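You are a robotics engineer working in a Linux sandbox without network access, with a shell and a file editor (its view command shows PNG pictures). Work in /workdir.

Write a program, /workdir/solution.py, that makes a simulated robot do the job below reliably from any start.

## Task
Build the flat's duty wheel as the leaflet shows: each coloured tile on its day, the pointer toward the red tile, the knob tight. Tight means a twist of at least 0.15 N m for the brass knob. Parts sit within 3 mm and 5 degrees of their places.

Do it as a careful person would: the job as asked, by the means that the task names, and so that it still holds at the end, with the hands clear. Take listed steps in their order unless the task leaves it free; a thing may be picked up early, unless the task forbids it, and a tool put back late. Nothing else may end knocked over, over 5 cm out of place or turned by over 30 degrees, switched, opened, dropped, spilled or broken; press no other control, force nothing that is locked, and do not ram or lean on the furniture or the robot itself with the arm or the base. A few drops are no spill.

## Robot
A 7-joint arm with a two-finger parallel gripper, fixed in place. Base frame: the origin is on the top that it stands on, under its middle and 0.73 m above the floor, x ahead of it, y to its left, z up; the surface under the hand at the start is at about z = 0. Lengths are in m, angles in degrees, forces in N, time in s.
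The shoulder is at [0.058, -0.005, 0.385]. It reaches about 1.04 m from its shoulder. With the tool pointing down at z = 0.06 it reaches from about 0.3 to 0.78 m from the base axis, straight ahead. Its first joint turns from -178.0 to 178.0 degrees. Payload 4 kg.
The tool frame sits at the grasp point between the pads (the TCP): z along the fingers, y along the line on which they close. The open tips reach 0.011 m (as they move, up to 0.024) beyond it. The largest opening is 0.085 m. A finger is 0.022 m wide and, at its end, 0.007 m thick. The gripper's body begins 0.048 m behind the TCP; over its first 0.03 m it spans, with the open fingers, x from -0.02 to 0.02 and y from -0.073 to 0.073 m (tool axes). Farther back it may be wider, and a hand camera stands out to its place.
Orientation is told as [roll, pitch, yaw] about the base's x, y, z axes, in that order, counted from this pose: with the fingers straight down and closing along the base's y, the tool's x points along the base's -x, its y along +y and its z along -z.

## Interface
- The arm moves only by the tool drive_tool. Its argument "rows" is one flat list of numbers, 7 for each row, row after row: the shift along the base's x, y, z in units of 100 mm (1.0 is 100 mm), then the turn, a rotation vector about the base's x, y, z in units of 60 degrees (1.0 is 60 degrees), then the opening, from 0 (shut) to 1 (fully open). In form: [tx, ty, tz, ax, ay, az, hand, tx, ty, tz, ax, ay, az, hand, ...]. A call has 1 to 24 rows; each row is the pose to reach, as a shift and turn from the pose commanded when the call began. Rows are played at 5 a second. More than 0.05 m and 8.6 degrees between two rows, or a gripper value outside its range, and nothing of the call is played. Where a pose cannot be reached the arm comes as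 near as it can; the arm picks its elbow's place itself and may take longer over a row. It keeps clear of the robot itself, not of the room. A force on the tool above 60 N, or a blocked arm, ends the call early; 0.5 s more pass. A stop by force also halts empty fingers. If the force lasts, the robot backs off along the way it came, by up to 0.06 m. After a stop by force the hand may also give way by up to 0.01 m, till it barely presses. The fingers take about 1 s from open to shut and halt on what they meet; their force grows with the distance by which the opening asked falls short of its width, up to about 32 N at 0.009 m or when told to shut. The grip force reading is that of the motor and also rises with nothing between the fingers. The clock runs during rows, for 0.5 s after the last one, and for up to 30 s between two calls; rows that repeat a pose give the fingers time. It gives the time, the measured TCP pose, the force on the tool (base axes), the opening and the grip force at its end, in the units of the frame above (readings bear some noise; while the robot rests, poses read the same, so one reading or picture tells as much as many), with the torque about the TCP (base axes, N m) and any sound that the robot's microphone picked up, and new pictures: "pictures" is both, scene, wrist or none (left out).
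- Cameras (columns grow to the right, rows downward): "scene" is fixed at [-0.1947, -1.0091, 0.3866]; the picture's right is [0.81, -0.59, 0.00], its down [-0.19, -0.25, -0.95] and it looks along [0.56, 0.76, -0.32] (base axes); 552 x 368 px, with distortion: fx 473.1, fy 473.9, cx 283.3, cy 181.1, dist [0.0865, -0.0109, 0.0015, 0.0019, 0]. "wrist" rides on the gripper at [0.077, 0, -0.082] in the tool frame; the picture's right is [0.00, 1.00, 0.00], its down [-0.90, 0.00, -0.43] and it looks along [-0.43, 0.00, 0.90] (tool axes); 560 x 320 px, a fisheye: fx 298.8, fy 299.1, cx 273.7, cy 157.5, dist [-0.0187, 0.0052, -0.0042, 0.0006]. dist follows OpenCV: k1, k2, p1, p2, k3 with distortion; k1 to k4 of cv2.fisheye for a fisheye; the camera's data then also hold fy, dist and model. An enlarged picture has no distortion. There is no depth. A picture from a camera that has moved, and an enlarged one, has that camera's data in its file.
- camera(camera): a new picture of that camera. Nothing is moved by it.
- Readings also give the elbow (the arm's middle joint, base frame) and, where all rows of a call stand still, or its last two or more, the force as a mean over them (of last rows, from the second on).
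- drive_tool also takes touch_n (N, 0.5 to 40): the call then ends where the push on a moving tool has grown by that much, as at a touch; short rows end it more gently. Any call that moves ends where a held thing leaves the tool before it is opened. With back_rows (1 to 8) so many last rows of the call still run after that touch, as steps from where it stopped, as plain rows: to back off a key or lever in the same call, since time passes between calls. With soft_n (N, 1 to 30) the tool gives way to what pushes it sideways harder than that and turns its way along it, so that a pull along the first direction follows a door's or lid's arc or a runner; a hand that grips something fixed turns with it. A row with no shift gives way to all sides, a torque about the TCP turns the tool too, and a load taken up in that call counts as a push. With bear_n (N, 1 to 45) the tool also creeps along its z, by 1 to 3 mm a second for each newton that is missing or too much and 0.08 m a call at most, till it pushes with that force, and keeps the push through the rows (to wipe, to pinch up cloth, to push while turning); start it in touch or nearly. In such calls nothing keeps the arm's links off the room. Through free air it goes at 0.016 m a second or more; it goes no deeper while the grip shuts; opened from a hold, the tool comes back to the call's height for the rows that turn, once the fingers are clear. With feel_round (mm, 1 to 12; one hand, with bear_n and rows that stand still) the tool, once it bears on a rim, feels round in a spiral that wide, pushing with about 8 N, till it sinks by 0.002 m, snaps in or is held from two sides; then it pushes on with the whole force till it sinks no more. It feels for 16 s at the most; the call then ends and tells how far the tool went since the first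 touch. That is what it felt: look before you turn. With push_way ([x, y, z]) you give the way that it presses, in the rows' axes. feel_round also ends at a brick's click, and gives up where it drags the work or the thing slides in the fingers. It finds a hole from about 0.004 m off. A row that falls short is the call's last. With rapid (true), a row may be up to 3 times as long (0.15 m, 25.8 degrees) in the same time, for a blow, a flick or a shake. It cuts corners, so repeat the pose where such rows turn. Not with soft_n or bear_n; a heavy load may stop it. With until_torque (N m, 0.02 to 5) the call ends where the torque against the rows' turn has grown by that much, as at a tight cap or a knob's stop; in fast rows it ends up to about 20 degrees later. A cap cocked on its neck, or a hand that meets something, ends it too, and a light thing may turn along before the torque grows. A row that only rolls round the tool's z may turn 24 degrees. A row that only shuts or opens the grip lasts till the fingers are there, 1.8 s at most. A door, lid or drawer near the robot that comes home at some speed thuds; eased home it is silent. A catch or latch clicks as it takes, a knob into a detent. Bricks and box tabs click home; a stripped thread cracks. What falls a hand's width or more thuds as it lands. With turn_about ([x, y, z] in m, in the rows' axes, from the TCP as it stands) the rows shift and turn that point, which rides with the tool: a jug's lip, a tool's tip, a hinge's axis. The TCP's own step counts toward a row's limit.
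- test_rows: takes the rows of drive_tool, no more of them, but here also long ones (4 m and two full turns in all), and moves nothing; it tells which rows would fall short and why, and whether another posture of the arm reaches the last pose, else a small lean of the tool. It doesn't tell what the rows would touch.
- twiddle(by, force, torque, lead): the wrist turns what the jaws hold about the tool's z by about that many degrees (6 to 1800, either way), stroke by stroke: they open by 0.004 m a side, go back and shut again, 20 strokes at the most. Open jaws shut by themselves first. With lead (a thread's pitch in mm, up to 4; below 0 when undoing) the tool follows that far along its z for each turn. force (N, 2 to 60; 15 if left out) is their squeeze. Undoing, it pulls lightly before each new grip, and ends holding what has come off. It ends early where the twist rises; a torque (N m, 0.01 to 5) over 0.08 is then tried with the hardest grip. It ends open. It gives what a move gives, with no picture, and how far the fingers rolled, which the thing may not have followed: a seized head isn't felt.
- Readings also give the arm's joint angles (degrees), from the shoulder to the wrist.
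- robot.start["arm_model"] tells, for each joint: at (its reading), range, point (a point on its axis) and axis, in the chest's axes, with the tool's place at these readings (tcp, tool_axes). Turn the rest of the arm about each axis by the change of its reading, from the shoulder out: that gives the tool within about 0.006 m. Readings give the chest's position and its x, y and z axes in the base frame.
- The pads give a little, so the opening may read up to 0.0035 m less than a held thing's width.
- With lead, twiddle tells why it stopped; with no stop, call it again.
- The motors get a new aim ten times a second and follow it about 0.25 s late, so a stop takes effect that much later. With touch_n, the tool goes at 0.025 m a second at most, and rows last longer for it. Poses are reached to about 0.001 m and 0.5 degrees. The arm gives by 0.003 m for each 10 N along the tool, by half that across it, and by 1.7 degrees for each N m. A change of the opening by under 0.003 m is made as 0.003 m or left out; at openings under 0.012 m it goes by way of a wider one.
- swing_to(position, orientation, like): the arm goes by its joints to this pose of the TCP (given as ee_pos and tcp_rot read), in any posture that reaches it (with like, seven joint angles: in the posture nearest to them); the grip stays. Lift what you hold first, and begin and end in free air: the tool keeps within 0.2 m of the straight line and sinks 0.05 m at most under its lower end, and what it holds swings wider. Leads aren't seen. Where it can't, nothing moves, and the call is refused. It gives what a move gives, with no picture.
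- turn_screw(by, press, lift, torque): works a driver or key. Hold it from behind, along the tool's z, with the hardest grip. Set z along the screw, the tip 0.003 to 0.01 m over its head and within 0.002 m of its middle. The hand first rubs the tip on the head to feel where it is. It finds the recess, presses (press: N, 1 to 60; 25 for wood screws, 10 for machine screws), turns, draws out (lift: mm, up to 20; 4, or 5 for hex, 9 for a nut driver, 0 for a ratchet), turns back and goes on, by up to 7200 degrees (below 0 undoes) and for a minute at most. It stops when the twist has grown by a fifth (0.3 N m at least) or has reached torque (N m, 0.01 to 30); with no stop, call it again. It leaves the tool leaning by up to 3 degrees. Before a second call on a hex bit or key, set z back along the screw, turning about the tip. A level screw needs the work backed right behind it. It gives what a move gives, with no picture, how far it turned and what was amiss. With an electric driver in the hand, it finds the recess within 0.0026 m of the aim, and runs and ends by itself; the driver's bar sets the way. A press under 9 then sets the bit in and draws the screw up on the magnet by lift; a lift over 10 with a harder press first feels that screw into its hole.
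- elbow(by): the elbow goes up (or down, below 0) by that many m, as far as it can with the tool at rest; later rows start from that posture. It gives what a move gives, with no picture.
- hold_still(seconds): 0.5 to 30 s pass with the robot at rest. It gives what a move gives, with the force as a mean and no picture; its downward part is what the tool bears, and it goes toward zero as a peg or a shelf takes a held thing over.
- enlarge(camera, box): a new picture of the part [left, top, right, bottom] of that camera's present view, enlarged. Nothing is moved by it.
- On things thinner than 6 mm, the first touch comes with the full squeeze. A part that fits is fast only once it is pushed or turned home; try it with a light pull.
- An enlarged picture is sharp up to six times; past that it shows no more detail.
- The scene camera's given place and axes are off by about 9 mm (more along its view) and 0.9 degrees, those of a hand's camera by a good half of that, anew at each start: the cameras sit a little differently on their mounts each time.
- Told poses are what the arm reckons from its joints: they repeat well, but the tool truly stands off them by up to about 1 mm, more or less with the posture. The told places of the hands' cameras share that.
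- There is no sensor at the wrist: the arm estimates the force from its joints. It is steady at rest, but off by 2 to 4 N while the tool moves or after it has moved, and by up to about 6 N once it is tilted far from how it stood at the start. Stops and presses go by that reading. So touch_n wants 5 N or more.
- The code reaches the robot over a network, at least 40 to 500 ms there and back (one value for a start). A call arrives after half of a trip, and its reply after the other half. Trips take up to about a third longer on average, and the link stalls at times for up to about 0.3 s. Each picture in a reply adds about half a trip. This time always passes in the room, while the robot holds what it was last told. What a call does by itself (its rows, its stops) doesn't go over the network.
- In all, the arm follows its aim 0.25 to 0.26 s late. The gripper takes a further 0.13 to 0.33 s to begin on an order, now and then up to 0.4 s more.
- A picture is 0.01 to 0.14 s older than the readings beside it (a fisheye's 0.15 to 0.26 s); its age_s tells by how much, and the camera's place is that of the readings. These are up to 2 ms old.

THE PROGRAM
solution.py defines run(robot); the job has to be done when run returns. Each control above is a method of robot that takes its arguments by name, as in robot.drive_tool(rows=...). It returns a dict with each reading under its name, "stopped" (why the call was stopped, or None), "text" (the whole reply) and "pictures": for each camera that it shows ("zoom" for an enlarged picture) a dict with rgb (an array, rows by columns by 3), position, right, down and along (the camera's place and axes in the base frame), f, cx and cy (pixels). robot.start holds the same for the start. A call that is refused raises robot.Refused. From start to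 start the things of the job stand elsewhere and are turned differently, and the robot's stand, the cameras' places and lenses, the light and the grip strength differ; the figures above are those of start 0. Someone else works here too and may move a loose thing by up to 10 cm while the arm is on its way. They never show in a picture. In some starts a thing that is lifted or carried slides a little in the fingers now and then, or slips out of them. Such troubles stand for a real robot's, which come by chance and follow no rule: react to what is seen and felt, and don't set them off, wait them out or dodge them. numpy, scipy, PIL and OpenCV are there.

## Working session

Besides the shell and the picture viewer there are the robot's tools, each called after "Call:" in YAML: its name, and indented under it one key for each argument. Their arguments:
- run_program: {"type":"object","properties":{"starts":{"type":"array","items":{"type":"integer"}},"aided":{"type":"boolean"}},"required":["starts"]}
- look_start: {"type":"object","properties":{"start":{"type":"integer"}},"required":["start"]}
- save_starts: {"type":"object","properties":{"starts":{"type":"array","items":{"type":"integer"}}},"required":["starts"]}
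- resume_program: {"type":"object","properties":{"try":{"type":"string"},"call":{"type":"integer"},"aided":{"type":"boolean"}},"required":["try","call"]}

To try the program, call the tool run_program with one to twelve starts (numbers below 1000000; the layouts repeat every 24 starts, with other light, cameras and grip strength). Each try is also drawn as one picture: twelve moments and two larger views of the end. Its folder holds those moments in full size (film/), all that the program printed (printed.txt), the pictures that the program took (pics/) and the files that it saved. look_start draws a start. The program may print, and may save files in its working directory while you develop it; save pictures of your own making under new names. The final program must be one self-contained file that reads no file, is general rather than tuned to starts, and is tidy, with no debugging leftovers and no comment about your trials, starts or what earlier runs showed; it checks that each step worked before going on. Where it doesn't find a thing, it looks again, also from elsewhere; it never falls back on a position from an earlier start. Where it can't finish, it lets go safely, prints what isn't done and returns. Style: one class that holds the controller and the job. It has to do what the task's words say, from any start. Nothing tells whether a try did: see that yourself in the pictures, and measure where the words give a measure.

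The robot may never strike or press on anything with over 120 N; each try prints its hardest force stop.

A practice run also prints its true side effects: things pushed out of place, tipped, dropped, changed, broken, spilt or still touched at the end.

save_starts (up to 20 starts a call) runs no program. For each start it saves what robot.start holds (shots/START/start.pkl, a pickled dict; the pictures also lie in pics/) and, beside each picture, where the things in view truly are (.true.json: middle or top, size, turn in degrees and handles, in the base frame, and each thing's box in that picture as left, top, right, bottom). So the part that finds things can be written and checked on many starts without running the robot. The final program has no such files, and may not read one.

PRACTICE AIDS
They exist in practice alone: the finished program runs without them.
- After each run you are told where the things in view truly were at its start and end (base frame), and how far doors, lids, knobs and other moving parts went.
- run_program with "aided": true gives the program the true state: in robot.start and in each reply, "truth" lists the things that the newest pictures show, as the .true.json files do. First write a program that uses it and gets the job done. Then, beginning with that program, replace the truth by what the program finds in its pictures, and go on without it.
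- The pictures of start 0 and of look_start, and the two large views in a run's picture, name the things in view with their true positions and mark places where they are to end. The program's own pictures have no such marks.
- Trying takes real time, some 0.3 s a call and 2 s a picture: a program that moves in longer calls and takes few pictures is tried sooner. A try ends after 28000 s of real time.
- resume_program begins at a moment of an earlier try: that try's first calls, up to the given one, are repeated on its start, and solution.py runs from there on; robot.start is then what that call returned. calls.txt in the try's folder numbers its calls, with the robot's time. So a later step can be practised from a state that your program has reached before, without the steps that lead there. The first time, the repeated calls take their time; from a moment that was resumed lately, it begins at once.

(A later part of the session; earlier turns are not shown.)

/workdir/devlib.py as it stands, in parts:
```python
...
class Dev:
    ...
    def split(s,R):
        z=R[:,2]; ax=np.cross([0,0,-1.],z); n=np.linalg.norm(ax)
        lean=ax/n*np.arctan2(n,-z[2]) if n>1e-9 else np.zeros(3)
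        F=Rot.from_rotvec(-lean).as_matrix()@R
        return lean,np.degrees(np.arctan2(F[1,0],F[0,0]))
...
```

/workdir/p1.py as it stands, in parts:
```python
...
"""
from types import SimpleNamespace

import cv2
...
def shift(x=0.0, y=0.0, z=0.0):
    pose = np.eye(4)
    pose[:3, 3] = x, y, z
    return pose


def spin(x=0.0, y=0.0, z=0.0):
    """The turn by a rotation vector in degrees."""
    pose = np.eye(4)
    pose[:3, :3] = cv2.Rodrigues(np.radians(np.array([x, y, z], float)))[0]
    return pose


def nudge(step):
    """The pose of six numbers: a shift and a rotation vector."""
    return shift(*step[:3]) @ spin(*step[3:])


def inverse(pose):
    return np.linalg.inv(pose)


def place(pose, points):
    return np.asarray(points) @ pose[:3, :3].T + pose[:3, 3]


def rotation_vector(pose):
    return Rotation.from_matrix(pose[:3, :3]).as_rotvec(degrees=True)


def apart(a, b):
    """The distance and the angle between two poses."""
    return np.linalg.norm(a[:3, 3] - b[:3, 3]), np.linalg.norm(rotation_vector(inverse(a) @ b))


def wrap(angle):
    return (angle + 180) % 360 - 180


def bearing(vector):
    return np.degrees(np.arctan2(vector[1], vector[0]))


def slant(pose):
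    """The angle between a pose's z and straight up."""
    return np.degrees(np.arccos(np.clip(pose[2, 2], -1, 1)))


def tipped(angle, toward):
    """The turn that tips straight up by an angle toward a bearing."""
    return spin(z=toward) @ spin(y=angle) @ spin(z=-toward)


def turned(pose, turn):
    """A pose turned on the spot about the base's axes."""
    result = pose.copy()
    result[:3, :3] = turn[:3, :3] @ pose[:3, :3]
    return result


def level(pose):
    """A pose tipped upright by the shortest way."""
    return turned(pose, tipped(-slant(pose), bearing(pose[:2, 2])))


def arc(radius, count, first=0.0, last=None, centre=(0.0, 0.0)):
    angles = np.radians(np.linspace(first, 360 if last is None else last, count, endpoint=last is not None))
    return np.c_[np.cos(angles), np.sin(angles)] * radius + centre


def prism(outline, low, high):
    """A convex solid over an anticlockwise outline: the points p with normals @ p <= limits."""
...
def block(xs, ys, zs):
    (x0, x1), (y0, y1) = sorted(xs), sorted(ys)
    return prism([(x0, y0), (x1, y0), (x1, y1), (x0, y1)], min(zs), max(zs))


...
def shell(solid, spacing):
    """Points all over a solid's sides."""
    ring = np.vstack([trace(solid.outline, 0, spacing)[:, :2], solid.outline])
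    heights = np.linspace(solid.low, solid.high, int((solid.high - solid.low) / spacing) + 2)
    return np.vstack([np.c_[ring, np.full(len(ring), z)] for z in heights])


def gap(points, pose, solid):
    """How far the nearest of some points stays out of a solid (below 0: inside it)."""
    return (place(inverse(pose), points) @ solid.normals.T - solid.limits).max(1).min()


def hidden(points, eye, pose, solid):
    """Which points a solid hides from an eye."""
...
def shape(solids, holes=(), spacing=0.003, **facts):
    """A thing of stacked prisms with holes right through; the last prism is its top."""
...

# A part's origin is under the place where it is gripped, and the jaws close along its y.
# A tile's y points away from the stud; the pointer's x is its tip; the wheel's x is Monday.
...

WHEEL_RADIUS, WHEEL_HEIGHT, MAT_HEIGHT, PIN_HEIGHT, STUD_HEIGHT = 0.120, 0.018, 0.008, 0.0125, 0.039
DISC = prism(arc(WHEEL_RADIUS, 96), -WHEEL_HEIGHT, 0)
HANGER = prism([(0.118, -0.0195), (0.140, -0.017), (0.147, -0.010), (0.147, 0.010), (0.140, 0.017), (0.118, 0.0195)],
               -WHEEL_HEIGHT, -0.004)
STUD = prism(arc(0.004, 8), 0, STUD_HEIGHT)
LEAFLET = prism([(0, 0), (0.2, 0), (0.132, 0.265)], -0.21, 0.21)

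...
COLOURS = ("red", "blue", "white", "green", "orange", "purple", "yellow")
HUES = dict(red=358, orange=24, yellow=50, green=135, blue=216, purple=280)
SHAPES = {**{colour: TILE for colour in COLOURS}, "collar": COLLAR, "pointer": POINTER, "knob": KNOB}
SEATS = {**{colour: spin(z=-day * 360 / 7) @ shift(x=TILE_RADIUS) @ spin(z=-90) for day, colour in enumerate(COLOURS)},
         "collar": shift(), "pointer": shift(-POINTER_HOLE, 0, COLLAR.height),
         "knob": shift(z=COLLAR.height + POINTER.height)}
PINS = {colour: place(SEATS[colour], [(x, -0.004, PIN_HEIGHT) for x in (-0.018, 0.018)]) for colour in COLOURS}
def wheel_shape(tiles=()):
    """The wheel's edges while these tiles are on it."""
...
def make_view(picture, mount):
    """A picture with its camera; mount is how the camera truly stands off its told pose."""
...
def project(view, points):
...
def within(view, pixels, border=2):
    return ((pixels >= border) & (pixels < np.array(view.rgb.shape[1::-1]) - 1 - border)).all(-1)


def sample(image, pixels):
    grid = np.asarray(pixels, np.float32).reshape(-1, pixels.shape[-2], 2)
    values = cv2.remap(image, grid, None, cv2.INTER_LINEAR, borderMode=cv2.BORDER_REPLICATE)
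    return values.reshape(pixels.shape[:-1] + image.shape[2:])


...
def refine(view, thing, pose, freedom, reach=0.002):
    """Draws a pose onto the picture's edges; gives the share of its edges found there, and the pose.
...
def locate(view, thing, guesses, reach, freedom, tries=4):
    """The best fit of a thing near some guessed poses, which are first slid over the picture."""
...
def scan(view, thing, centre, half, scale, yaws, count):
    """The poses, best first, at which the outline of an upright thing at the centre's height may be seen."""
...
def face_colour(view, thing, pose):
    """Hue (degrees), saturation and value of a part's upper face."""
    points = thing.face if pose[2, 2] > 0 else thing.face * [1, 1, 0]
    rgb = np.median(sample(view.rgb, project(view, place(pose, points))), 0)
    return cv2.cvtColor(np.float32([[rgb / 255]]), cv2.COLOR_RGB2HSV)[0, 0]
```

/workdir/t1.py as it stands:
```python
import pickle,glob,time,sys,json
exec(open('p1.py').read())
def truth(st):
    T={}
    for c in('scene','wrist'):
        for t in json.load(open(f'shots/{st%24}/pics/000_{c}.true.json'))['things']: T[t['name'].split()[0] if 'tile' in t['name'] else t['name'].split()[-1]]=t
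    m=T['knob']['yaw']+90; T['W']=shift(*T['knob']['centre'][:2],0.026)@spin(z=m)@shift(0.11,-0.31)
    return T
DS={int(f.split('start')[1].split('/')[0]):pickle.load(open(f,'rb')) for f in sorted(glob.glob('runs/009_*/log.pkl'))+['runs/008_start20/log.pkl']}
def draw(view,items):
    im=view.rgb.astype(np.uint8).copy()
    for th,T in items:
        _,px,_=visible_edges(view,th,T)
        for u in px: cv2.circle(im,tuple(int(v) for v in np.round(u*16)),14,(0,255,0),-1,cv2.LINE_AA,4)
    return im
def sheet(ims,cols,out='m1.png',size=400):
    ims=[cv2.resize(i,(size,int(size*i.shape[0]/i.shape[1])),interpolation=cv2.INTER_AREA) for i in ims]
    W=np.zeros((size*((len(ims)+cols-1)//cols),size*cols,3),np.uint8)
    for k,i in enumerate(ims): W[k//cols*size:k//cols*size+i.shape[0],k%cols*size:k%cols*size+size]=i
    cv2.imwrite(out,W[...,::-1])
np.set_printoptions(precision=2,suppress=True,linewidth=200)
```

```bash
cd /workdir && python3 - <<'E'
s=open('p1.py').read()
s=s.replace("from types import SimpleNamespace\n","from itertools import product\nfrom types import SimpleNamespace\n")
a=s.index("# A part's origin is"); b=s.index("WHEEL_RADIUS, WHEEL_HEIGHT")
s=s[:a]+'''# A part's origin is under the place where it is gripped, and the jaws close along its y; band is
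# how low the fingertips go on it and where the middle of their hold is.
# A tile's y points away from the stud; the pointer's x is its tip; the wheel's x is Monday.
TILE_RADIUS, POINTER_HOLE = 0.070, -0.014
TILE = shape([prism(np.vstack([[(-0.0202, -0.026), (0.0202, -0.026)],
                               arc(0.096, 9, 64.85, 115.15, (0, -TILE_RADIUS))]), 0, 0.015)],
             [arc(0.0036, 16, centre=(x, -0.004)) for x in (-0.018, 0.018)],
             width=0.052, band=(0.003, 0.009), round=False)
COLLAR = shape([prism(arc(0.020, 36), 0, 0.018)], [arc(0.0065, 24)], width=0.040, band=(0.003, 0.012), round=True)
POINTER = shape([prism([(-0.0374, -0.0138), (0.0135, -0.0138), (0.0433, 0), (0.0135, 0.0138), (-0.0374, 0.0138)],
                       0, 0.010)], [arc(0.00475, 20, centre=(POINTER_HOLE, 0))],
                width=0.028, band=(0.002, 0.007), round=False)
KNOB = shape([prism(arc(0.011, 24), 0, 0.012), prism(arc(0.0153, 36), 0.012, 0.0253)], spacing=0.002,
             width=0.032, band=(0.009, 0.019), round=True)

'''+s[b:]
s=s.replace("STUD = prism(arc(0.004, 8), 0, STUD_HEIGHT)\n","STUD, PIN = prism(arc(0.004, 8), 0, STUD_HEIGHT), prism(arc(0.003, 6), -PIN_HEIGHT, 0)\nMAT = block((-0.165, 0.165), (-0.42, 0.42), (-1, -WHEEL_HEIGHT))\n")
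s=s.replace("HUES = dict(red=358, orange=24, yellow=50, green=135, blue=216, purple=280)","HUES = dict(red=3, orange=22, yellow=53, green=115, blue=219, purple=285)")
s+='''

def name_of(view, thing, pose):
    """The name of a part of this shape and of the colour seen there, or None if the kit has none."""
    hue, saturation, value = face_colour(view, thing, pose)
    if thing is COLLAR:
        return "collar" if 8 < hue < 32 and saturation > 0.12 else None
    if thing is KNOB:
        return "knob" if 15 < hue < 60 and saturation > 0.45 else None
    if thing is POINTER:
        return "pointer" if saturation < 0.35 and value < 0.65 else None
    # The lamps give white a warm tint.
    if abs(saturation * np.exp(1j * np.radians(hue - 38)) - 0.07) < 0.165:
        return "white"
    return min(HUES, key=lambda colour: abs(wrap(hue - HUES[colour])))


def find_leaflet(view, guess):
    """How clearly, and at which pose near a guess, the border of the leaflet's white sheet is seen."""
    paper = cv2.GaussianBlur(view.rgb.min(2), (0, 0), 1)
    slope = LEAFLET.outline[2] / np.linalg.norm(LEAFLET.outline[2])

    def border(inset):
        spots = [(inset, across) for across in np.linspace(-0.2, 0.2, 15)]
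        spots += [(up, side * (LEAFLET.high - inset)) for up in np.linspace(0.01, 0.2, 8) for side in (1, -1)]
        return np.array([(up * slope[0], across, up * slope[1]) for up, across in spots])

    steps = np.arange(-0.25, 0.25, 0.008)
    grid, fits = np.array(list(product(steps, steps, [0])))[:, None], []
    for yaw in range(-40, 41, 2):
        pose = guess @ spin(z=yaw)
        inner, outer = (sample(paper, project(view, place(pose, border(inset)) + grid)) for inset in (0.008, -0.008))
        scores = np.tanh((inner - outer) / 60).mean(1)
        fits.append((scores.max(), shift(*grid[scores.argmax(), 0]) @ pose @ spin(x=90)))
    return max(fits, key=lambda fit: fit[0])
'''
open('p1.py','w').write(s)
E
cat > p2.py <<'E'


# ---------------------------------------------------------------- the arm

# The hand's frame sits at the TCP, with z up the hand and x toward the camera.
SHOULDER, WRIST, WIDEST = np.array([0.06, 0.0, 0.385]), np.array([0, 0, 0.3095]), 0.085
PEDESTAL = [block((-0.2, 0.125), (-0.125, 0.215), (0.075, 0.11)), prism(arc(0.12, 24), 0, 0.012),
            prism(arc(0.085, 16), 0, 0.075), prism(arc(0.055, 12, centre=SHOULDER[:2]), 0.11, 0.45)]
TABLE = block((-2, 2), (-2, 2), (-1, 0))
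HAND_BODY = np.vstack([shell(solid, 0.012) for solid in (
    block((-0.02, 0.02), (-0.073, 0.073), (0.048, 0.08)), block((-0.07, 0.105), (-0.04, 0.04), (0.066, 0.12)),
    block((0, 0.09), (-0.05, 0.05), (0.12, 0.2)), prism(arc(0.05, 12), 0.07, 0.36))])


def fingertip(opening):
    """How far the fingers reach beyond the TCP."""
    return np.sqrt(0.0571 ** 2 - (opening / 2 - 0.0049) ** 2) - 0.032


def fingers(opening):
    tip, inner = -fingertip(opening), opening / 2
    pieces = (0.011, 0.0075, 0, 0.038), (0.0135, 0.016, 0.012, 0.038), (0.0195, 0.028, 0.038, 0.07)
    return [block((-half, half), (side * inner, side * (inner + thick)), (tip + low, tip + high))
            for side in (1, -1) for half, thick, low, high in pieces]


def hand_points(opening):
    return np.vstack([HAND_BODY] + [shell(solid, 0.004 if solid.low < 0 else 0.01) for solid in fingers(opening)])


def azimuth(point):
    return bearing(point[:2] - SHOULDER[:2])


def twist(hand):
    """How far the camera is turned away from the arm's outward direction: about the last joint's angle."""
    return wrap(bearing(level(hand)[:, 0]) - azimuth(hand[:3, 3]))


def in_reach(hand):
    wrist = place(hand, WRIST) - SHOULDER
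    return np.hypot(wrist[0], wrist[1]) > 0.25 and np.linalg.norm(wrist) < 0.71


def route(start, goal, last_joint, stride):
    """The poses of a way that sweeps round the shoulder and leaves the wrist unwound."""
    def coordinates(hand):
        way = azimuth(hand[:3, 3])
        lean = rotation_vector(tipped(slant(hand), bearing(hand[:2, 2]) - way))
        return np.r_[np.linalg.norm(hand[:2, 3] - SHOULDER[:2]), hand[2, 3], way, lean[:2], twist(hand)]

    def pose(radius, z, way, roll, pitch, turn):
        return shift(*SHOULDER[:2]) @ spin(z=way) @ shift(radius, 0, z) @ spin(roll, pitch) @ spin(z=turn)

    first, last = coordinates(start), coordinates(goal)
    first[5] = last_joint + wrap(first[5] - last_joint)
    if abs(wrap(last[5] - first[5])) < 15:
        last[5] = first[5] + wrap(last[5] - first[5])
    probes = [pose(*values) for values in np.linspace(first, last, 11)]
    steps = np.array([apart(a, b) for a, b in zip(probes, probes[1:])]) / (stride, min(7.5, 400 * stride))
    return [pose(*values) for values in np.linspace(first, last, int(10 * steps.max()) + 2)[1:]]


def clear(points, hands, obstacles):
    """Whether points that ride with the hand keep their margin from all obstacles at these poses."""
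    for hand in hands:
        cloud = place(hand, points)
        for pose, solid, margin in obstacles:
            low = cloud[cloud[:, 2] < solid_top(pose, solid) + margin]
            if len(low) and gap(low, pose, solid) < margin:
                return False
    return True


def solid_top(pose, solid):
    return (solid.outline @ pose[2, :2]).max() + max(solid.low * pose[2, 2], solid.high * pose[2, 2]) + pose[2, 3]


# ---------------------------------------------------------------- the job

ORDER = (*COLOURS, "collar", "pointer", "knob")
HOVER, TRAVEL_HEIGHT, CARRY_HEIGHT = 0.075, 0.11, 0.077
THREAD_PITCH, THREAD_LENGTH, TIGHT = 0.00125, 0.007, 0.25

# How far a fit may go along and about a thing's own axes.
LYING = (0.005, 0.005, 0.005, 5, 5, 5)
HELD = (0.004, 0.001, 0.003, 0.5, 5, 1)
STANDING = (0.005, 0.005, 0.0005, 0.15, 0.15, 3)

# Where to look for parts, from the wheel's middle: toward Monday and to its left.
SPOTS = ((-0.03, 0), (0, 0.27), (0, -0.27), (-0.17, 0.02), (-0.12, -0.36), (-0.1, 0.25), (0.12, 0.42), (0.12, -0.4),
         (-0.25, -0.15), (0.2, 0.15), (0.2, -0.15))


class WheelBuilder:
    def __init__(self, robot):
        self.robot = robot
        self.note(robot.start)
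        self.jaws = WIDEST
        self.lens = make_view(robot.start["pictures"]["wrist"], np.eye(4))
        self.camera = inverse(self.hand) @ self.lens.told
        self.mount = np.eye(4)
        self.wheel = self.mat = self.leaflet = self.sticks = None
        self.loose = {}  # the poses of the parts that lie about
        self.seated = []  # the parts that are on the wheel
        self.held = self.grip = None  # the part in the hand, and its pose there

    # ------------------------------------------------------------ moving

    def note(self, reading):
        self.reading = reading
        self.hand = shift(*reading["ee_pos"])
        self.hand[:3, :3] = Rotation.from_euler("xyz", reading["tcp_rot"], degrees=True).as_matrix() * [-1, -1, 1]

    def route_to(self, goal, stride, start=None):
        start = self.hand if start is None else start
        return route(start, goal, self.reading["joint angles"][6], stride)

    def play(self, poses, **options):
        """Drives through poses; tells whether the hand got to the last one unhindered."""
        origin = self.hand
        for first in range(0, len(poses), 22):
            rows = [[*(pose - origin)[:3, 3] / 0.1, *rotation_vector(pose @ inverse(origin)) / 60, self.jaws / WIDEST]
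                    for pose in poses[first:first + 22]]
            self.note(self.robot.drive_tool(rows=np.ravel(rows).tolist(), **options))
            origin = poses[first + len(rows) - 1]
            distance, angle = apart(self.hand, origin)
            if self.reading["stopped"] or distance > 0.008 or angle > 4:
                return False
        return True

    def move(self, goal, stride=0.02, **options):
        return self.play(self.route_to(goal, stride) + [goal], **options)

    def settle(self, goal):
        """Moves to a pose and takes out what the arm falls short of it."""
        for _ in range(3):
            distance, angle = apart(self.hand, goal)
            if distance < 0.0003 and angle < 0.3:
                break
            if not self.move(goal, 0.012):
                return False
        return True

    def travel(self, goal):
        """Goes to a pose over the top of the parts, and higher where the leaflet or the pedestal is in the way."""
        points, start, floor = hand_points(self.jaws), self.hand, TRAVEL_HEIGHT
        if self.held:
            points = np.vstack([points, place(self.grip, SHAPES[self.held].edges[:, :3])])
            floor = 0
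        for extra in (0, 0.04, 0.1, 0.2):
            high = max(floor, min(start[2, 3], goal[2, 3])) + extra
            corners = [start] + [end @ shift(z=(high - end[2, 3]) / end[2, 2]) for end in (start, goal)
                                 if end[2, 3] < high - 0.005] + [goal]
            poses = [pose for a, b in zip(corners, corners[1:])
                     for pose in self.route_to(b, 0.025 if self.held else 0.045, a)]
            if clear(points, poses, self.furniture(0.004)):
                return self.play(poses + [goal])
        return False

    def set_jaws(self, opening):
        self.jaws = min(opening, WIDEST)
        self.play([self.hand] * 2)

    def back_off(self, distance=HOVER):
        self.move(self.hand @ shift(z=distance))

    def holding(self):
        return abs(self.reading["opening"] - SHAPES[self.held].width) < 0.004

    # ------------------------------------------------------------ what is where

    def furniture(self, margin):
        things = [(np.eye(4), solid, margin) for solid in PEDESTAL]
        return things + ([] if self.leaflet is None else [(self.leaflet, LEAFLET, 2.5 * margin)])

    def parts(self, without=None):
        """The solids of the parts, wherever they are, with their poses."""
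        poses = {**self.loose, **{name: self.wheel @ SEATS[name] for name in self.seated}}
        if self.held:
            poses[self.held] = self.hand @ self.grip
        return [(pose, solid) for name, pose in poses.items() if name != without for solid in SHAPES[name].solids]

    def obstacles(self, without):
        things = self.parts(without) + [(self.wheel, solid) for solid in (DISC, HANGER, STUD)]
        things += [(self.wheel @ shift(*pin), PIN) for pins in PINS.values() for pin in pins]
        ground = [(np.eye(4), TABLE, 0.001), (self.mat, MAT, 0.001)]
        return [(pose, solid, 0.002) for pose, solid in things] + ground + self.furniture(0.006)

    # ------------------------------------------------------------ looking

    def look(self, target=None, radius=1.0):
        """A picture of the wrist camera: the whole one, or the part round a point enlarged."""
        if target is None:
            picture = self.robot.camera(camera="wrist")["pictures"]["wrist"]
        else:
            self.lens.pose = self.hand @ self.camera @ self.mount
            size = np.array(self.lens.rgb.shape[1::-1])
            half = int(np.clip(radius * self.lens.focal[0] / np.linalg.norm(target - self.lens.pose[:3, 3]),
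                               size.min() / 7, size.min() / 2))
            middle = np.clip(project(self.lens, target), half, size - half).astype(int)
            picture = self.robot.enlarge(camera="wrist", box=[*(middle - half).tolist(), *(middle + half).tolist()])
            picture = picture["pictures"]["zoom"]
        view = make_view(picture, self.mount)
        view.fixed = [(self.hand, solid) for solid in fingers(self.reading["opening"])]
        view.blockers = view.fixed = view.fixed + [thing[:2] for thing in self.furniture(0)]
        return view

    def look_from(self, target, distance, turn=0, off=8, roll=0):
        """Aims the camera at a point from so far, turned from outward, and as near as it can to off from plumb."""
        for angle in sorted(range(-25, 56, 3), key=lambda angle: abs(angle - off)):
            camera = (shift(*target) @ spin(z=azimuth(target) + turn) @ spin(y=angle) @ spin(x=roll)
                      @ shift(z=distance) @ spin(z=-90) @ spin(x=180))
            hand = camera @ inverse(self.camera)
            if in_reach(hand):
                self.jaws = WIDEST
                return self.travel(hand)
        return False

    def fit_wheel(self, view, yaws, reach, freedom=STANDING):
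        view.blockers = view.fixed + self.parts()
        return locate(view, wheel_shape(self.seated), [self.wheel @ spin(z=yaw) for yaw in yaws], reach, freedom, 7)

    def fit_part(self, view, name, guesses, reach, freedom):
        view.blockers = view.fixed + self.parts(without=name)
        return locate(view, SHAPES[name], guesses, reach, freedom)

    def find_wheel(self):
        """Looks for the wheel from high up, then for its Monday from near."""
        height = MAT_HEIGHT + WHEEL_HEIGHT
        first = azimuth((self.hand if self.wheel is None else self.wheel)[:3, 3])
        for turn in (0, 40, -40, 80, -80, 20, -20):
            spot = place(shift(*SHOULDER[:2]) @ spin(z=wrap(first + turn)), [0.42, 0, height])
            if not self.look_from(spot, 0.48):
                continue
            score, pose = scan(self.look(), wheel_shape(), spot, 0.6, 0.004, [0], 1)[0]
            if score > 0.35 and self.look_from(pose[:3, 3], 0.3, off=15):
                self.wheel = pose
                score, pose = self.fit_wheel(self.look(pose[:3, 3]), np.arange(0, 360, 1.5), 0.03,
                                             STANDING if self.mat is not None else (0.01, 0.01, 0.01, 1, 1, 3))
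                if score > 0.55:
                    self.wheel = level(pose)
                    return
        raise RuntimeError("the wheel was not found")

    def calibrate(self):
        """Works out the camera's mounting and the wheel's pose from views all round; tells whether they agree."""
        marks, sights = wheel_shape().edges[::4, :3], []
        for turn, off, roll in ((-110, 10, 0), (-110, 40, 0), (0, 25, 18), (0, 25, -18), (110, 25, 0)):
            if self.look_from(self.wheel[:3, 3], 0.27, turn, off, roll):
                view = self.look(self.wheel[:3, 3], 0.15)
                score, pose = self.fit_wheel(view, (0, -1.5, 1.5), 0.035, (0.01, 0.01, 0.01, 1, 1, 3))
                if score > 0.5:
                    sights.append((view, project(view, place(pose, marks))))
        if len(sights) < 5:
            return False
        start = shift(*self.wheel[:2, 3], MAT_HEIGHT + WHEEL_HEIGHT) @ spin(z=bearing(self.wheel[:, 0]))
        spread = np.array([0.008] * 3 + [0.7] * 3 + [0.05, 0.05, 0.0007, 0.1, 0.1, 5])

        def misses(values):
            for view, _ in sights:
                view.pose = view.told @ nudge(values[:6])
            return np.ravel([project(view, place(start @ nudge(values[6:]), marks)) - pixels for view, pixels in sights])

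        fit = least_squares(lambda scaled: np.r_[misses(scaled * spread) * 2 / np.sqrt(len(marks)), scaled], np.zeros(12))
        values = fit.x * spread
        if np.sqrt(np.mean(misses(values) ** 2)) > 1.5:
            return False
        self.mount, self.wheel = nudge(values[:6]), start @ nudge(values[6:])
        return True

    def find_surroundings(self):
        """The mat lies under the wheel, and the leaflet stands behind Monday."""
        self.mat = self.wheel
        guess = self.wheel @ shift(0.2, 0, -self.wheel[2, 3])
        for aside in (0, 0.12, -0.12):
            target = place(self.wheel, [0.12, aside, 0])
            if self.look_from(target, 0.48, wrap(bearing(self.wheel[:, 0]) - azimuth(target)), off=0):
                score, pose = find_leaflet(self.look(), guess)
                if score > 0.55:
                    self.leaflet = pose
                    return
        raise RuntimeError("the leaflet was not found")

    def survey(self, spot, distance=0.48, turn=0):
        """Looks round a spot from above and notes where the parts there lie."""
        if not self.look_from(spot, distance, turn):
            return
        view, found = self.look(spot), {}
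        wanted = [name for name in ORDER if name not in self.seated]
        for thing, height, scale, least in ((TILE, MAT_HEIGHT, 0.0015, 0.62), (COLLAR, 0.005, 0.001, 0.5),
                                            (POINTER, 0.016, 0.0012, 0.6), (KNOB, MAT_HEIGHT, 0.001, 0.6)):
            if not any(SHAPES[name] is thing for name in wanted):
                continue
            yaws = [0] if thing.round else range(0, 360, 6)
            for _, pose in scan(view, thing, np.r_[spot[:2], height], 0.62 * distance, scale, yaws, 10):
                score, pose = refine(view, thing, pose, LYING, 0.003)
                name = name_of(view, thing, pose)
                if name in wanted and score > max(least, found.get(name, [0])[0]) and self.in_sight(view, thing, pose):
                    found[name] = score, pose
        self.loose.update({name: pose for name, (score, pose) in found.items() if score > 0.7 or name not in self.loose})

    def in_sight(self, view, thing, pose):
        points = place(pose, thing.face)
        shown = within(view, project(view, points))
        for where, solid in view.fixed + [(self.wheel, HANGER)]:
            shown &= ~hidden(points, view.pose[:3, 3], where, solid)
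        return shown.mean() > 0.7

    def spots(self):
        return [place(self.mat, [*spot, -WHEEL_HEIGHT]) for spot in SPOTS]

    def follow_wheel(self, view, reach):
        """Notes where a picture shows the wheel now; tells whether it is near where it was."""
        score, pose = self.fit_wheel(view, (0,) if reach < 0.005 else (0, -2, 2, -4, 4), reach)
        if score > 0.5:
            self.wheel = shift(*pose[:2, 3], self.wheel[2, 3]) @ spin(z=bearing(pose[:, 0]))
        return score > 0.5

    # ------------------------------------------------------------ taking parts

    def seat(self, name, grip):
        """A part's seat on the wheel; a round part is turned there to suit the arm."""
        seats = [SEATS[name] @ spin(z=yaw) for yaw in (range(0, 360, 10) if SHAPES[name].round else [0])]
        hands = [self.wheel @ seat @ inverse(grip) for seat in seats]
        return seats[np.argmin([abs(twist(hand)) + 1000 * (not in_reach(hand)) for hand in hands])]

    def plan_grasp(self, name):
        """The easiest grasp that touches nothing else: the hand's pose, the part's pose in it, the opening."""
        thing, pose, options = SHAPES[name], self.loose[name], []
        low, middle = thing.band
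        yaws = np.arange(0, 360, 15) - bearing(pose[:, 0]) if thing.round else (0, 180)
        for yaw, pitch, roll in product(yaws, range(-40, 41, 4), (0,) if thing.round else (0, -5, 5, -10, 10)):
            corner = 0.011 * np.sin(np.radians(abs(pitch))) + thing.width / 2 * np.sin(np.radians(abs(roll)))
            depth = (middle - low - corner) / np.cos(np.radians(pitch))
            for raised in (0, 0.2 * thing.height):
                onto = shift(z=middle + raised) @ spin(z=yaw) @ spin(y=pitch)
                back = shift(z=fingertip(thing.width) - depth)
                hand, grip = pose @ onto @ spin(x=roll) @ back, inverse(onto @ back)
                if not (in_reach(hand) and in_reach(hand @ shift(z=HOVER))) or depth < raised:
                    continue
                twists = [twist(hand)]
                if not thing.round:
                    seated = self.wheel @ SEATS[name] @ inverse(grip)
                    twists += [twist(seated) if in_reach(seated) else 1000]
                cost = abs(pitch) / 8 + abs(roll) / 3 + 2 * (raised > 0) + slant(hand) / 30
                cost += sum(abs(angle) / 120 + max(0, abs(angle) - 150) / 15 for angle in twists)
                cost += apart(hand, self.hand)[1] / 60 * (apart(hand, self.hand)[0] < 1.3 * HOVER)
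                options += [(cost + 1.5 * (room < 0.01), hand, grip, thing.width + room) for room in (0.016, 0.008)]
        obstacles = self.obstacles(name)
        points = {thing.width + room: hand_points(thing.width + room) for room in (0.016, 0.008)}
        for _, hand, grip, opening in sorted(options, key=lambda option: option[0]):
            if clear(points[opening], [hand @ shift(z=back) for back in (0, 0.015, 0.04, HOVER)], obstacles):
                return hand, grip, opening
        return None

    def close_in(self, name):
        """Hovers over a part till the picture and the planned grasp agree; None if it isn't there."""
        thing, grasp = SHAPES[name], self.plan_grasp(name)
        for _ in range(4):
            if grasp is None:
                raise RuntimeError(f"there is no room for the fingers at the {name}")
            hover = grasp[0] @ shift(z=HOVER)
            self.jaws = WIDEST
            if not self.travel(hover):
                return None
            pose = self.loose[name]
            view = self.look(place(pose, thing.middle), thing.radius + 0.022)
            guesses = [pose] + [turned(level(pose), tipped(angle, toward))
                                for angle, toward in [(0, 0), *product((12, 24), range(0, 360, 45))]]
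            score, pose = self.fit_part(view, name, guesses, 0.015, LYING)
            if score < 0.55 or name_of(view, thing, pose) != name:
                return None
            self.loose[name] = pose
            grasp = self.plan_grasp(name)
            if grasp is not None and np.all(np.less(apart(hover, grasp[0] @ shift(z=HOVER)), (0.01, 6))):
                return grasp
        return None

    def approach(self, name):
        """Finds a part, wherever it is now, and hovers over it; gives the grasp."""
        places = [(spot, 0.48, turn) for turn in (0, 70) for spot in self.spots()]
        while True:
            if name in self.loose:
                grasp = self.close_in(name)
                if grasp is not None:
                    return grasp
                last = self.loose.pop(name)[:3, 3]
                if len(places) == 2 * len(SPOTS):
                    places = [(last, 0.36, 0)] + sorted(places, key=lambda at: at[2] + np.linalg.norm(at[0] - last))
            if not places:
                raise RuntimeError(f"the {name} was not found")
            self.survey(*places.pop(0))

    def take(self, name):
        """Grips a part and lifts it; tells whether the hand holds it."""
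        hand, grip, opening = self.approach(name)
        self.jaws = opening
        if self.settle(hand @ shift(z=0.03)) and self.move(hand, 0.005, touch_n=8) and self.settle(hand):
            self.set_jaws(SHAPES[name].width - 0.012)
            self.held, self.grip, self.origin = name, grip, self.loose.pop(name)
            if name == "pointer" and self.sticks is None:
                self.sticks = self.origin
            if self.holding():
                self.move(hand @ shift(z=(CARRY_HEIGHT - self.origin[2, 3]) / hand[2, 2]), 0.012)
            return self.keeps_hold()
        self.back_off()
        return False

    def keeps_hold(self):
        """Whether the part is still in the hand; if not, it is taken to lie below."""
        if self.holding():
            return True
        self.let_go()
        return False

    def let_go(self):
        """Opens a little and backs away from the part."""
        pose = self.hand @ self.grip
        self.set_jaws(max(self.reading["opening"], SHAPES[self.held].width) + 0.008)
        self.loose[self.held], self.held = pose, None
        self.back_off(max(0.0, pose[2, 3] + 0.1 - self.hand[2, 3]))

    def check_grip(self, view):
        """Notes how a picture shows the part to sit in the fingers; tells whether it is seen there."""
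        pose = self.hand @ self.grip
        centre = self.hand @ shift(z=-0.015)
        guesses = [centre @ spin(y=pitch) @ inverse(centre) @ pose for pitch in (0, -8, 8, -18, 18)]
        axes = pose @ spin(z=-bearing(self.grip[0, :2] * [1, -1])) if SHAPES[self.held].round else pose
        guesses = [guess @ inverse(pose) @ axes for guess in guesses]
        score, pose = self.fit_part(view, self.held, guesses, 0.01, HELD)
        if score > 0.45:
            self.grip = inverse(self.hand) @ pose
        return score > 0.45

    def set_aside(self):
        """Sets the held part down on a free piece of the mat."""
        taken = [pose[:3, 3] for pose in (*self.loose.values(), self.sticks) if pose is not None]
        spots = [place(self.mat, [x, y, -WHEEL_HEIGHT])
                 for x, y in product(np.arange(-0.1, 0.11, 0.02), np.arange(-0.36, 0.37, 0.02))]
        spots = [spot for spot in spots if 0.29 < np.linalg.norm((spot - SHOULDER)[:2]) < 0.6
                 and np.linalg.norm(spot - self.wheel[:3, 3]) > 0.19
                 and all(np.linalg.norm(spot - other) > 0.11 for other in taken)]
        spot = min(spots, key=lambda spot: np.linalg.norm(spot - self.hand[:3, 3]), default=self.origin[:3, 3])
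        hands = [shift(*spot) @ spin(z=yaw) @ inverse(self.grip) for yaw in range(0, 360, 10)]
        hand = min(hands, key=lambda hand: abs(twist(hand)) + 1000 * (not in_reach(hand)))
        if self.travel(shift(z=CARRY_HEIGHT - spot[2]) @ hand) and self.move(shift(z=0.015) @ hand, 0.012):
            self.move(shift(z=-0.012) @ hand, 0.002, touch_n=6)
        self.let_go()

    # ------------------------------------------------------------ fitting parts

    def over_seat(self, seat, height):
        """The hand's pose that holds its part so far over a seat; the knob is held plumb, to be turned."""
        hand = self.wheel @ shift(z=height) @ seat @ inverse(self.grip)
        if self.held == "knob":
            bore = self.hand @ self.grip
            hand = level(hand)
            hand = shift(*place(self.wheel @ seat, [0, 0, height]) - (hand @ self.grip)[:3, 3]) @ hand
        return hand

    def line_up(self, seat, entry):
        """Brings the held part just over its pins or the stud; tells whether picture and aim agree there."""
        height, reach = CARRY_HEIGHT - (self.wheel @ seat)[2, 3], 0.02
        self.travel(self.over_seat(seat, height))
        for _ in range(6):
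            if not self.keeps_hold():
                return False
            view = self.look(place(self.hand, [0, 0, -0.02]))
            if not (self.check_grip(view) and self.follow_wheel(view, reach)):
                return False
            distance, angle = apart(self.hand, self.over_seat(seat, height))
            if reach < 0.02 and distance < 0.0015 and angle < 1.5:
                return self.settle(self.over_seat(seat, height))
            height, reach = entry + 0.004, 0.004
            self.settle(self.over_seat(seat, height))
        return False

    def height_over(self, seat):
        return (inverse(self.wheel @ seat) @ self.hand @ self.grip)[2, 3]

    def push_home(self):
        """Lowers the held part onto its seat; tells whether it went all the way."""
        name = self.held
        seat = self.seat(name, self.grip)
        entry = (PIN_HEIGHT if name in COLOURS else STUD_HEIGHT) - seat[2, 3]
        home = THREAD_LENGTH if name == "knob" else 0.0
        for _ in range(3):
            if not self.line_up(seat, entry):
                return False
            self.move(self.over_seat(seat, home - 0.004), 0.002, touch_n=8)
            if self.height_over(seat) < home + 0.002 and self.holding():
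                return True
            self.move(self.over_seat(seat, entry + 0.004), 0.005)
        return False

    def sits_right(self, name, lift=0.0):
        """Whether a picture shows a part at its place on the wheel; if it is elsewhere, that is noted."""
        thing, view = SHAPES[name], self.look(place(self.wheel @ SEATS[name], SHAPES[name].middle))
        self.follow_wheel(view, 0.008)
        seat = self.wheel @ shift(z=lift) @ SEATS[name]
        score, pose = self.fit_part(view, name, [seat], 0.008, (0.003, 0.003, 0.003, 2, 2, 4))
        off = inverse(seat) @ pose
        self.loose[name] = pose
        return (score > 0.5 and np.linalg.norm(off[:2, 3]) < 0.0025 and abs(off[2, 3]) < 0.003 and slant(off) < 4
                and (thing.round or abs(bearing(off[:, 0])) < 3))

    def tighten(self):
        """Screws the knob down till the twist has risen; tells whether it did."""
        for _ in range(6):
            self.note(self.robot.twiddle(by=720, force=15, torque=TIGHT, lead=1000 * THREAD_PITCH))
            self.jaws = self.reading["opening"]
            if "torque" in (self.reading["stopped"] or ""):
                return True
        return False

    def fit(self, name):
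        """Puts one part on the wheel."""
        for _ in range(8):
            if not self.take(name):
                continue
            if name == "knob" and slant(self.grip) > 3:
                self.set_aside()
                continue
            if not self.push_home():
                if self.held:
                    self.set_aside()
                self.find_wheel()
                continue
            if name == "knob":
                self.tighten()
            self.let_go()
            if self.sits_right(name):
                del self.loose[name]
                self.seated.append(name)
                return
        raise RuntimeError(f"the {name} would not go on")

    def build(self):
        self.move(shift(z=max(0.0, 0.36 - self.hand[2, 3])) @ self.hand, 0.045)
        for _ in range(3):
            self.find_wheel()
            if self.calibrate():
                break
        else:
            raise RuntimeError("the views of the wheel do not agree")
        self.find_surroundings()
        for spot in self.spots()[:5]:
            if len(self.loose) < len(ORDER):
                self.survey(spot)
        for name in ORDER:
            self.fit(name)

    def run(self):
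        try:
            self.build()
        except (RuntimeError, self.robot.Refused) as trouble:
            if self.held:
                self.set_aside()
            print(f"Not finished: {trouble}. Still to do:", ", ".join(name for name in ORDER if name not in self.seated))
        self.move(shift(z=max(0.0, 0.22 - self.hand[2, 3])) @ self.hand, 0.045)


def run(robot):
    WheelBuilder(robot).run()
E
cat > dbg.py <<'E'


# ======== DEBUG TAIL ========
import pickle as _pk, time as _tm, os as _os
np.set_printoptions(precision=2, suppress=True, linewidth=200)
_LOG = []
def _f(P): return f"[{P[0,3]*1e3:.1f} {P[1,3]*1e3:.1f} {P[2,3]*1e3:.1f} y{bearing(P[:,0]):.1f} t{slant(P):.1f}]"
def _wrap(nm, post):
    fn = getattr(WheelBuilder, nm)
    def w(self, *a, **k):
        r = fn(self, *a, **k); post(self, r, *a, **k); return r
    setattr(WheelBuilder, nm, w)
def _play(s, r, poses, **o):
    R = s.reading; d, a = apart(s.hand, poses[-1])
    print(f"    t{R['clock']:.0f} play n{len(poses)} {o or ''} {_f(s.hand)} err {d*1e3:.1f} {a:.1f} F{R['contact_force']} o{R['opening']} j7 {R['joint angles'][6]}", '' if r else 'STOP ' + str(R['stopped']))
_wrap('play', _play)
def _look(s, v, *a, **k):
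    v.n = len(_LOG); _LOG.append(dict(rgb=v.rgb.astype(np.uint8), view={k: x for k, x in vars(v).items() if k != 'rgb'}, fits=[], hand=s.hand, held=s.held, grip=s.grip, wheel=s.wheel, seated=list(s.seated)))
_wrap('look', _look)
def _fw(s, r, v, *a, **k):
    _LOG[v.n]['fits'].append(('wheel', r[0], r[1], v.blockers)); print(f"  #{v.n} wheel {r[0]:.2f} {_f(r[1])}")
_wrap('fit_wheel', _fw)
def _fp(s, r, v, name, *a, **k):
    _LOG[v.n]['fits'].append((name, r[0], r[1], v.blockers))
    print(f"  #{v.n} {name} {r[0]:.2f} {_f(r[1])} hsv {face_colour(v, SHAPES[name], r[1])}", ('inhand ' + _f(inverse(s.hand) @ r[1]) + ' was ' + _f(s.grip)) if s.held == name else '', 'seat ' + _f(inverse(s.wheel @ SEATS[name]) @ r[1]) if apart(s.wheel, r[1])[0] < 0.11 else '')
_wrap('fit_part', _fp)
_wrap('survey', lambda s, r, *a, **k: print(f'  #{len(_LOG)-1} survey', {n: _f(p) for n, p in s.loose.items()}))
_wrap('calibrate', lambda s, r: print('calibrate', r, s.mount[:3, 3] * 1e3, rotation_vector(s.mount), _f(s.wheel)))
_wrap('plan_grasp', lambda s, r, n: print('  plan', n, r and (_f(r[0]), round(twist(r[0])), _f(r[1]), round(r[2], 3))))
for _n in ('take', 'push_home', 'sits_right', 'line_up', 'tighten', 'set_aside', 'find_wheel', 'fit'):
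    _wrap(_n, lambda s, r, *a, _n=_n, **k: print(('!! ' if r is not None and not r else '') + _n, [x for x in a if isinstance(x, str)], r, f"t{s.reading['clock']:.0f}"))
_wrap('height_over', lambda s, r, *a: print(f'  height_over {r*1e3:.1f}'))
def run(robot):
    tw = robot.twiddle
    b = WheelBuilder(robot)
    def twd(**k):
        r = tw(**k); print('  twiddle', k, r['stopped'], {q: r.get(q) for q in ('fingers rolled', 'strokes', 'ee_pos', 'tcp_rot', 'opening', 'clock', 'contact_force')}, [l for l in r['text'].split('\n') if 'sound' in l or 'heard' in l]); return r
    try: robot.twiddle = twd
    except Exception as e: print(e)
    try: b.run()
    finally: _pk.dump(_LOG, open('log.pkl', 'wb')); print('END t', b.reading['clock'], 'seated', len(b.seated))
E
cat > build.sh <<'E'
#!/bin/bash
cd /workdir; if [ "$1" = final ]; then cat p1.py p2.py > solution.py; else cat p1.py p2.py dbg.py $1 > solution.py; fi; python3 -c "import solution"
E
chmod +x build.sh; ./build.sh
python3 - <<'E'
exec(open('/workdir/t1.py').read().replace("'p1.py'","'solution.py'"))
p=DS[3][1]; print(p['tag'], p['right'],p['down'],p['along'],p['tcp_rot'])
H=np.eye(4); H[:3,:3]=Rotation.from_euler("xyz", p["tcp_rot"], degrees=True).as_matrix() * [-1, -1, 1]; H[:3,3]=p['ee_pos']
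print(inverse(H)@make_view(p,np.eye(4)).told); print(spin(y=25.5)@spin(z=-90)@spin(x=180))
E
```

```text
startwrist [-0.  1.  0.] [0.9  0.   0.43] [ 0.43  0.   -0.9 ] [0.0, -0.1, 0.1]
[[-0.   -0.9  -0.43  0.08]
 [-1.    0.   -0.   -0.  ]
 [ 0.    0.43 -0.9   0.08]
 [ 0.    0.    0.    1.  ]]
[[ 0.   -0.9  -0.43  0.  ]
 [-1.   -0.   -0.    0.  ]
 [-0.    0.43 -0.9   0.  ]
 [ 0.    0.    0.    1.  ]]
```

Call:
run_program:
  starts: [0]
  aided: true

```text
start 0: the program ran to its end; ended at 1139 s after 614 calls; force stops 0; side effects: none; picture: runs/010_start0/film.png
truly, at the start (base frame, m): red duty tile middle [0.38, -0.525, 0.016], turned -82.0 degrees; blue duty tile middle [0.285, 0.005, 0.016], turned -102.0 degrees; white duty tile middle [0.321, -0.65, 0.016], turned -12.0 degrees; green duty tile middle [0.38, -0.125, 0.016], turned -76.0 degrees; orange duty tile middle [0.433, 0.019, 0.016], turned 123.0 degrees; purple duty tile middle [0.285, -0.525, 0.016], turned -99.0 degrees; yellow duty tile middle [0.285, -0.125, 0.016], turned -87.0 degrees; wooden collar middle [0.059, -0.312, 0.009], turned -150.0 degrees; black pointer middle [0.195, -0.642, 0.023], turned -180.0 degrees; brass knob middle [0.185, -0.015, 0.021], turned -90.0 degrees; duty wheel leaflet middle [0.604, -0.382, 0.133], turned -82.0 degrees; duty wheel base middle [0.309, -0.325, 0.037], turned -90.0 degrees; grey craft mat middle [0.295, -0.325, 0.009], turned -90.0 degrees
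truly, at the end (base frame, m): red duty tile middle [0.363, -0.324, 0.034], turned -90.0 degrees; blue duty tile middle [0.336, -0.378, 0.034], turned -141.0 degrees; white duty tile middle [0.277, -0.392, 0.034], turned 167.0 degrees; green duty tile middle [0.23, -0.354, 0.034], turned 116.0 degrees; orange duty tile middle [0.23, -0.294, 0.034], turned 64.0 degrees; purple duty tile middle [0.278, -0.256, 0.034], turned 13.0 degrees; yellow duty tile middle [0.336, -0.269, 0.034], turned -38.0 degrees; wooden collar middle [0.293, -0.324, 0.035], turned -20.0 degrees; black pointer middle [0.309, -0.324, 0.049], turned -90.0 degrees; brass knob middle [0.293, -0.324, 0.067], turned -168.0 degrees; duty wheel base middle [0.306, -0.324, 0.037], turned -90.0 degrees; grey craft mat middle [0.295, -0.325, 0.009], turned -90.0 degrees; duty wheel leaflet middle [0.604, -0.382, 0.133], turned -82.0 degrees
0.9 0.6 F[-0.1, -1.5, -1.3] o0.0316 j7 -17.0 
  #108 knob 0.65 [293.6 -324.8 69.2 y-59.8 t0.8] hsv [32.47  0.86  0.27] inhand [0.3 -0.2 -34.9 y-0.3 t0.3] was [-0.1 0.1 -34.7 y-0.4 t0.2] seat [0.3 0.1 15.3 y-59.6 t0.8]
  #108 wheel 0.71 [293.3 -325.1 25.7 y-0.2 t0.1]
    t933 play n2  [293.3 -324.9 103.3 y-60.0 t0.2] err 0.4 0.2 F[0.1, -1.4, -1.7] o0.0316 j7 -17.2 
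    t934 play n2  [292.9 -325.3 104.0 y-60.0 t0.4] err 0.7 0.4 F[0.5, -1.7, -2.5] o0.0316 j7 -16.6 
    t935 play n2  [293.9 -324.0 103.4 y-59.9 t0.2] err 1.0 0.2 F[-0.1, -1.2, -0.8] o0.0316 j7 -17.3 
line_up [] True t935
    t937 play n7 {'touch_n': 8} [293.8 -325.1 96.9 y-60.0 t0.2] err 5.3 0.2 F[-0.5, -1.1, 1.6] o0.0316 j7 -17.3 STOP stopped in row 6: the force on the tool changed by as much as was asked; the commanded pose now lies on the row's line, as far along as the tool got
  height_over 8.2
push_home [] True t937
  twiddle {'by': 720, 'force': 15, 'torque': 0.25, 'lead': 1.25} None {'fingers rolled': 720.0, 'strokes': 5, 'ee_pos': [0.2932, -0.3244, 0.0946], 'tcp_rot': [0.3, -0.4, -60.2], 'opening': 0.0476, 'clock': 988.9, 'contact_force': [0.0, -1.0, 0.6]} []
  twiddle {'by': 720, 'force': 15, 'torque': 0.25, 'lead': 1.25} None {'fingers rolled': 720.0, 'strokes': 5, 'ee_pos': [0.2931, -0.3239, 0.093], 'tcp_rot': [-0.3, -0.4, -60.3], 'opening': 0.0476, 'clock': 1050.1, 'contact_force': [-0.3, -1.2, 1.2]} []
  twiddle {'by': 720, 'force': 15, 'torque': 0.25, 'lead': 1.25} None {'fingers rolled': 720.0, 'strokes': 5, 'ee_pos': [0.2932, -0.3235, 0.0906], 'tcp_rot': [-0.6, 0.2, -60.5], 'opening': 0.0472, 'clock': 1111.0, 'contact_force': [-0.7, -0.5, 0.3]} []
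  twiddle {'by': 720, 'force': 15, 'torque': 0.25, 'lead': 1.25} the twist at the wrist rose to the torque asked for {'fingers rolled': 1.0, 'strokes': 2, 'ee_pos': [0.2935, -0.3243, 0.0908], 'tcp_rot': [0.8, 0.0, 117.6], 'opening': 0.0472, 'clock': 1133.8, 'contact_force': [-0.2, -1.0, 0.0]} []
tighten [] True t1134
    t1135 play n2  [293.5 -324.3 90.7 y-62.4 t0.8] err 0.1 0.0 F[-0.2, -0.9, 0.0] o0.0554 j7 6.5 
    t1137 play n5  [294.3 -323.7 155.9 y-62.4 t0.8] err 0.2 0.0 F[0.4, -1.5, -0.3] o0.0554 j7 4.0 
  #109 wheel 0.76 [293.5 -324.2 25.5 y-0.4 t0.2]
  #109 knob 0.77 [294.6 -326.3 56.1 y-1.9 t2.5] hsv [35.32  0.83  0.43]  seat [1.1 -2.1 2.3 y-1.5 t2.5]
sits_right ['knob'] True t1137
fit ['knob'] None t1137
    t1139 play n3  [293.9 -323.6 220.2 y-62.4 t0.8] err 0.5 0.0 F[-0.3, -1.3, -0.8] o0.0554 j7 1.3 
END t 1139.1 seated 10
```

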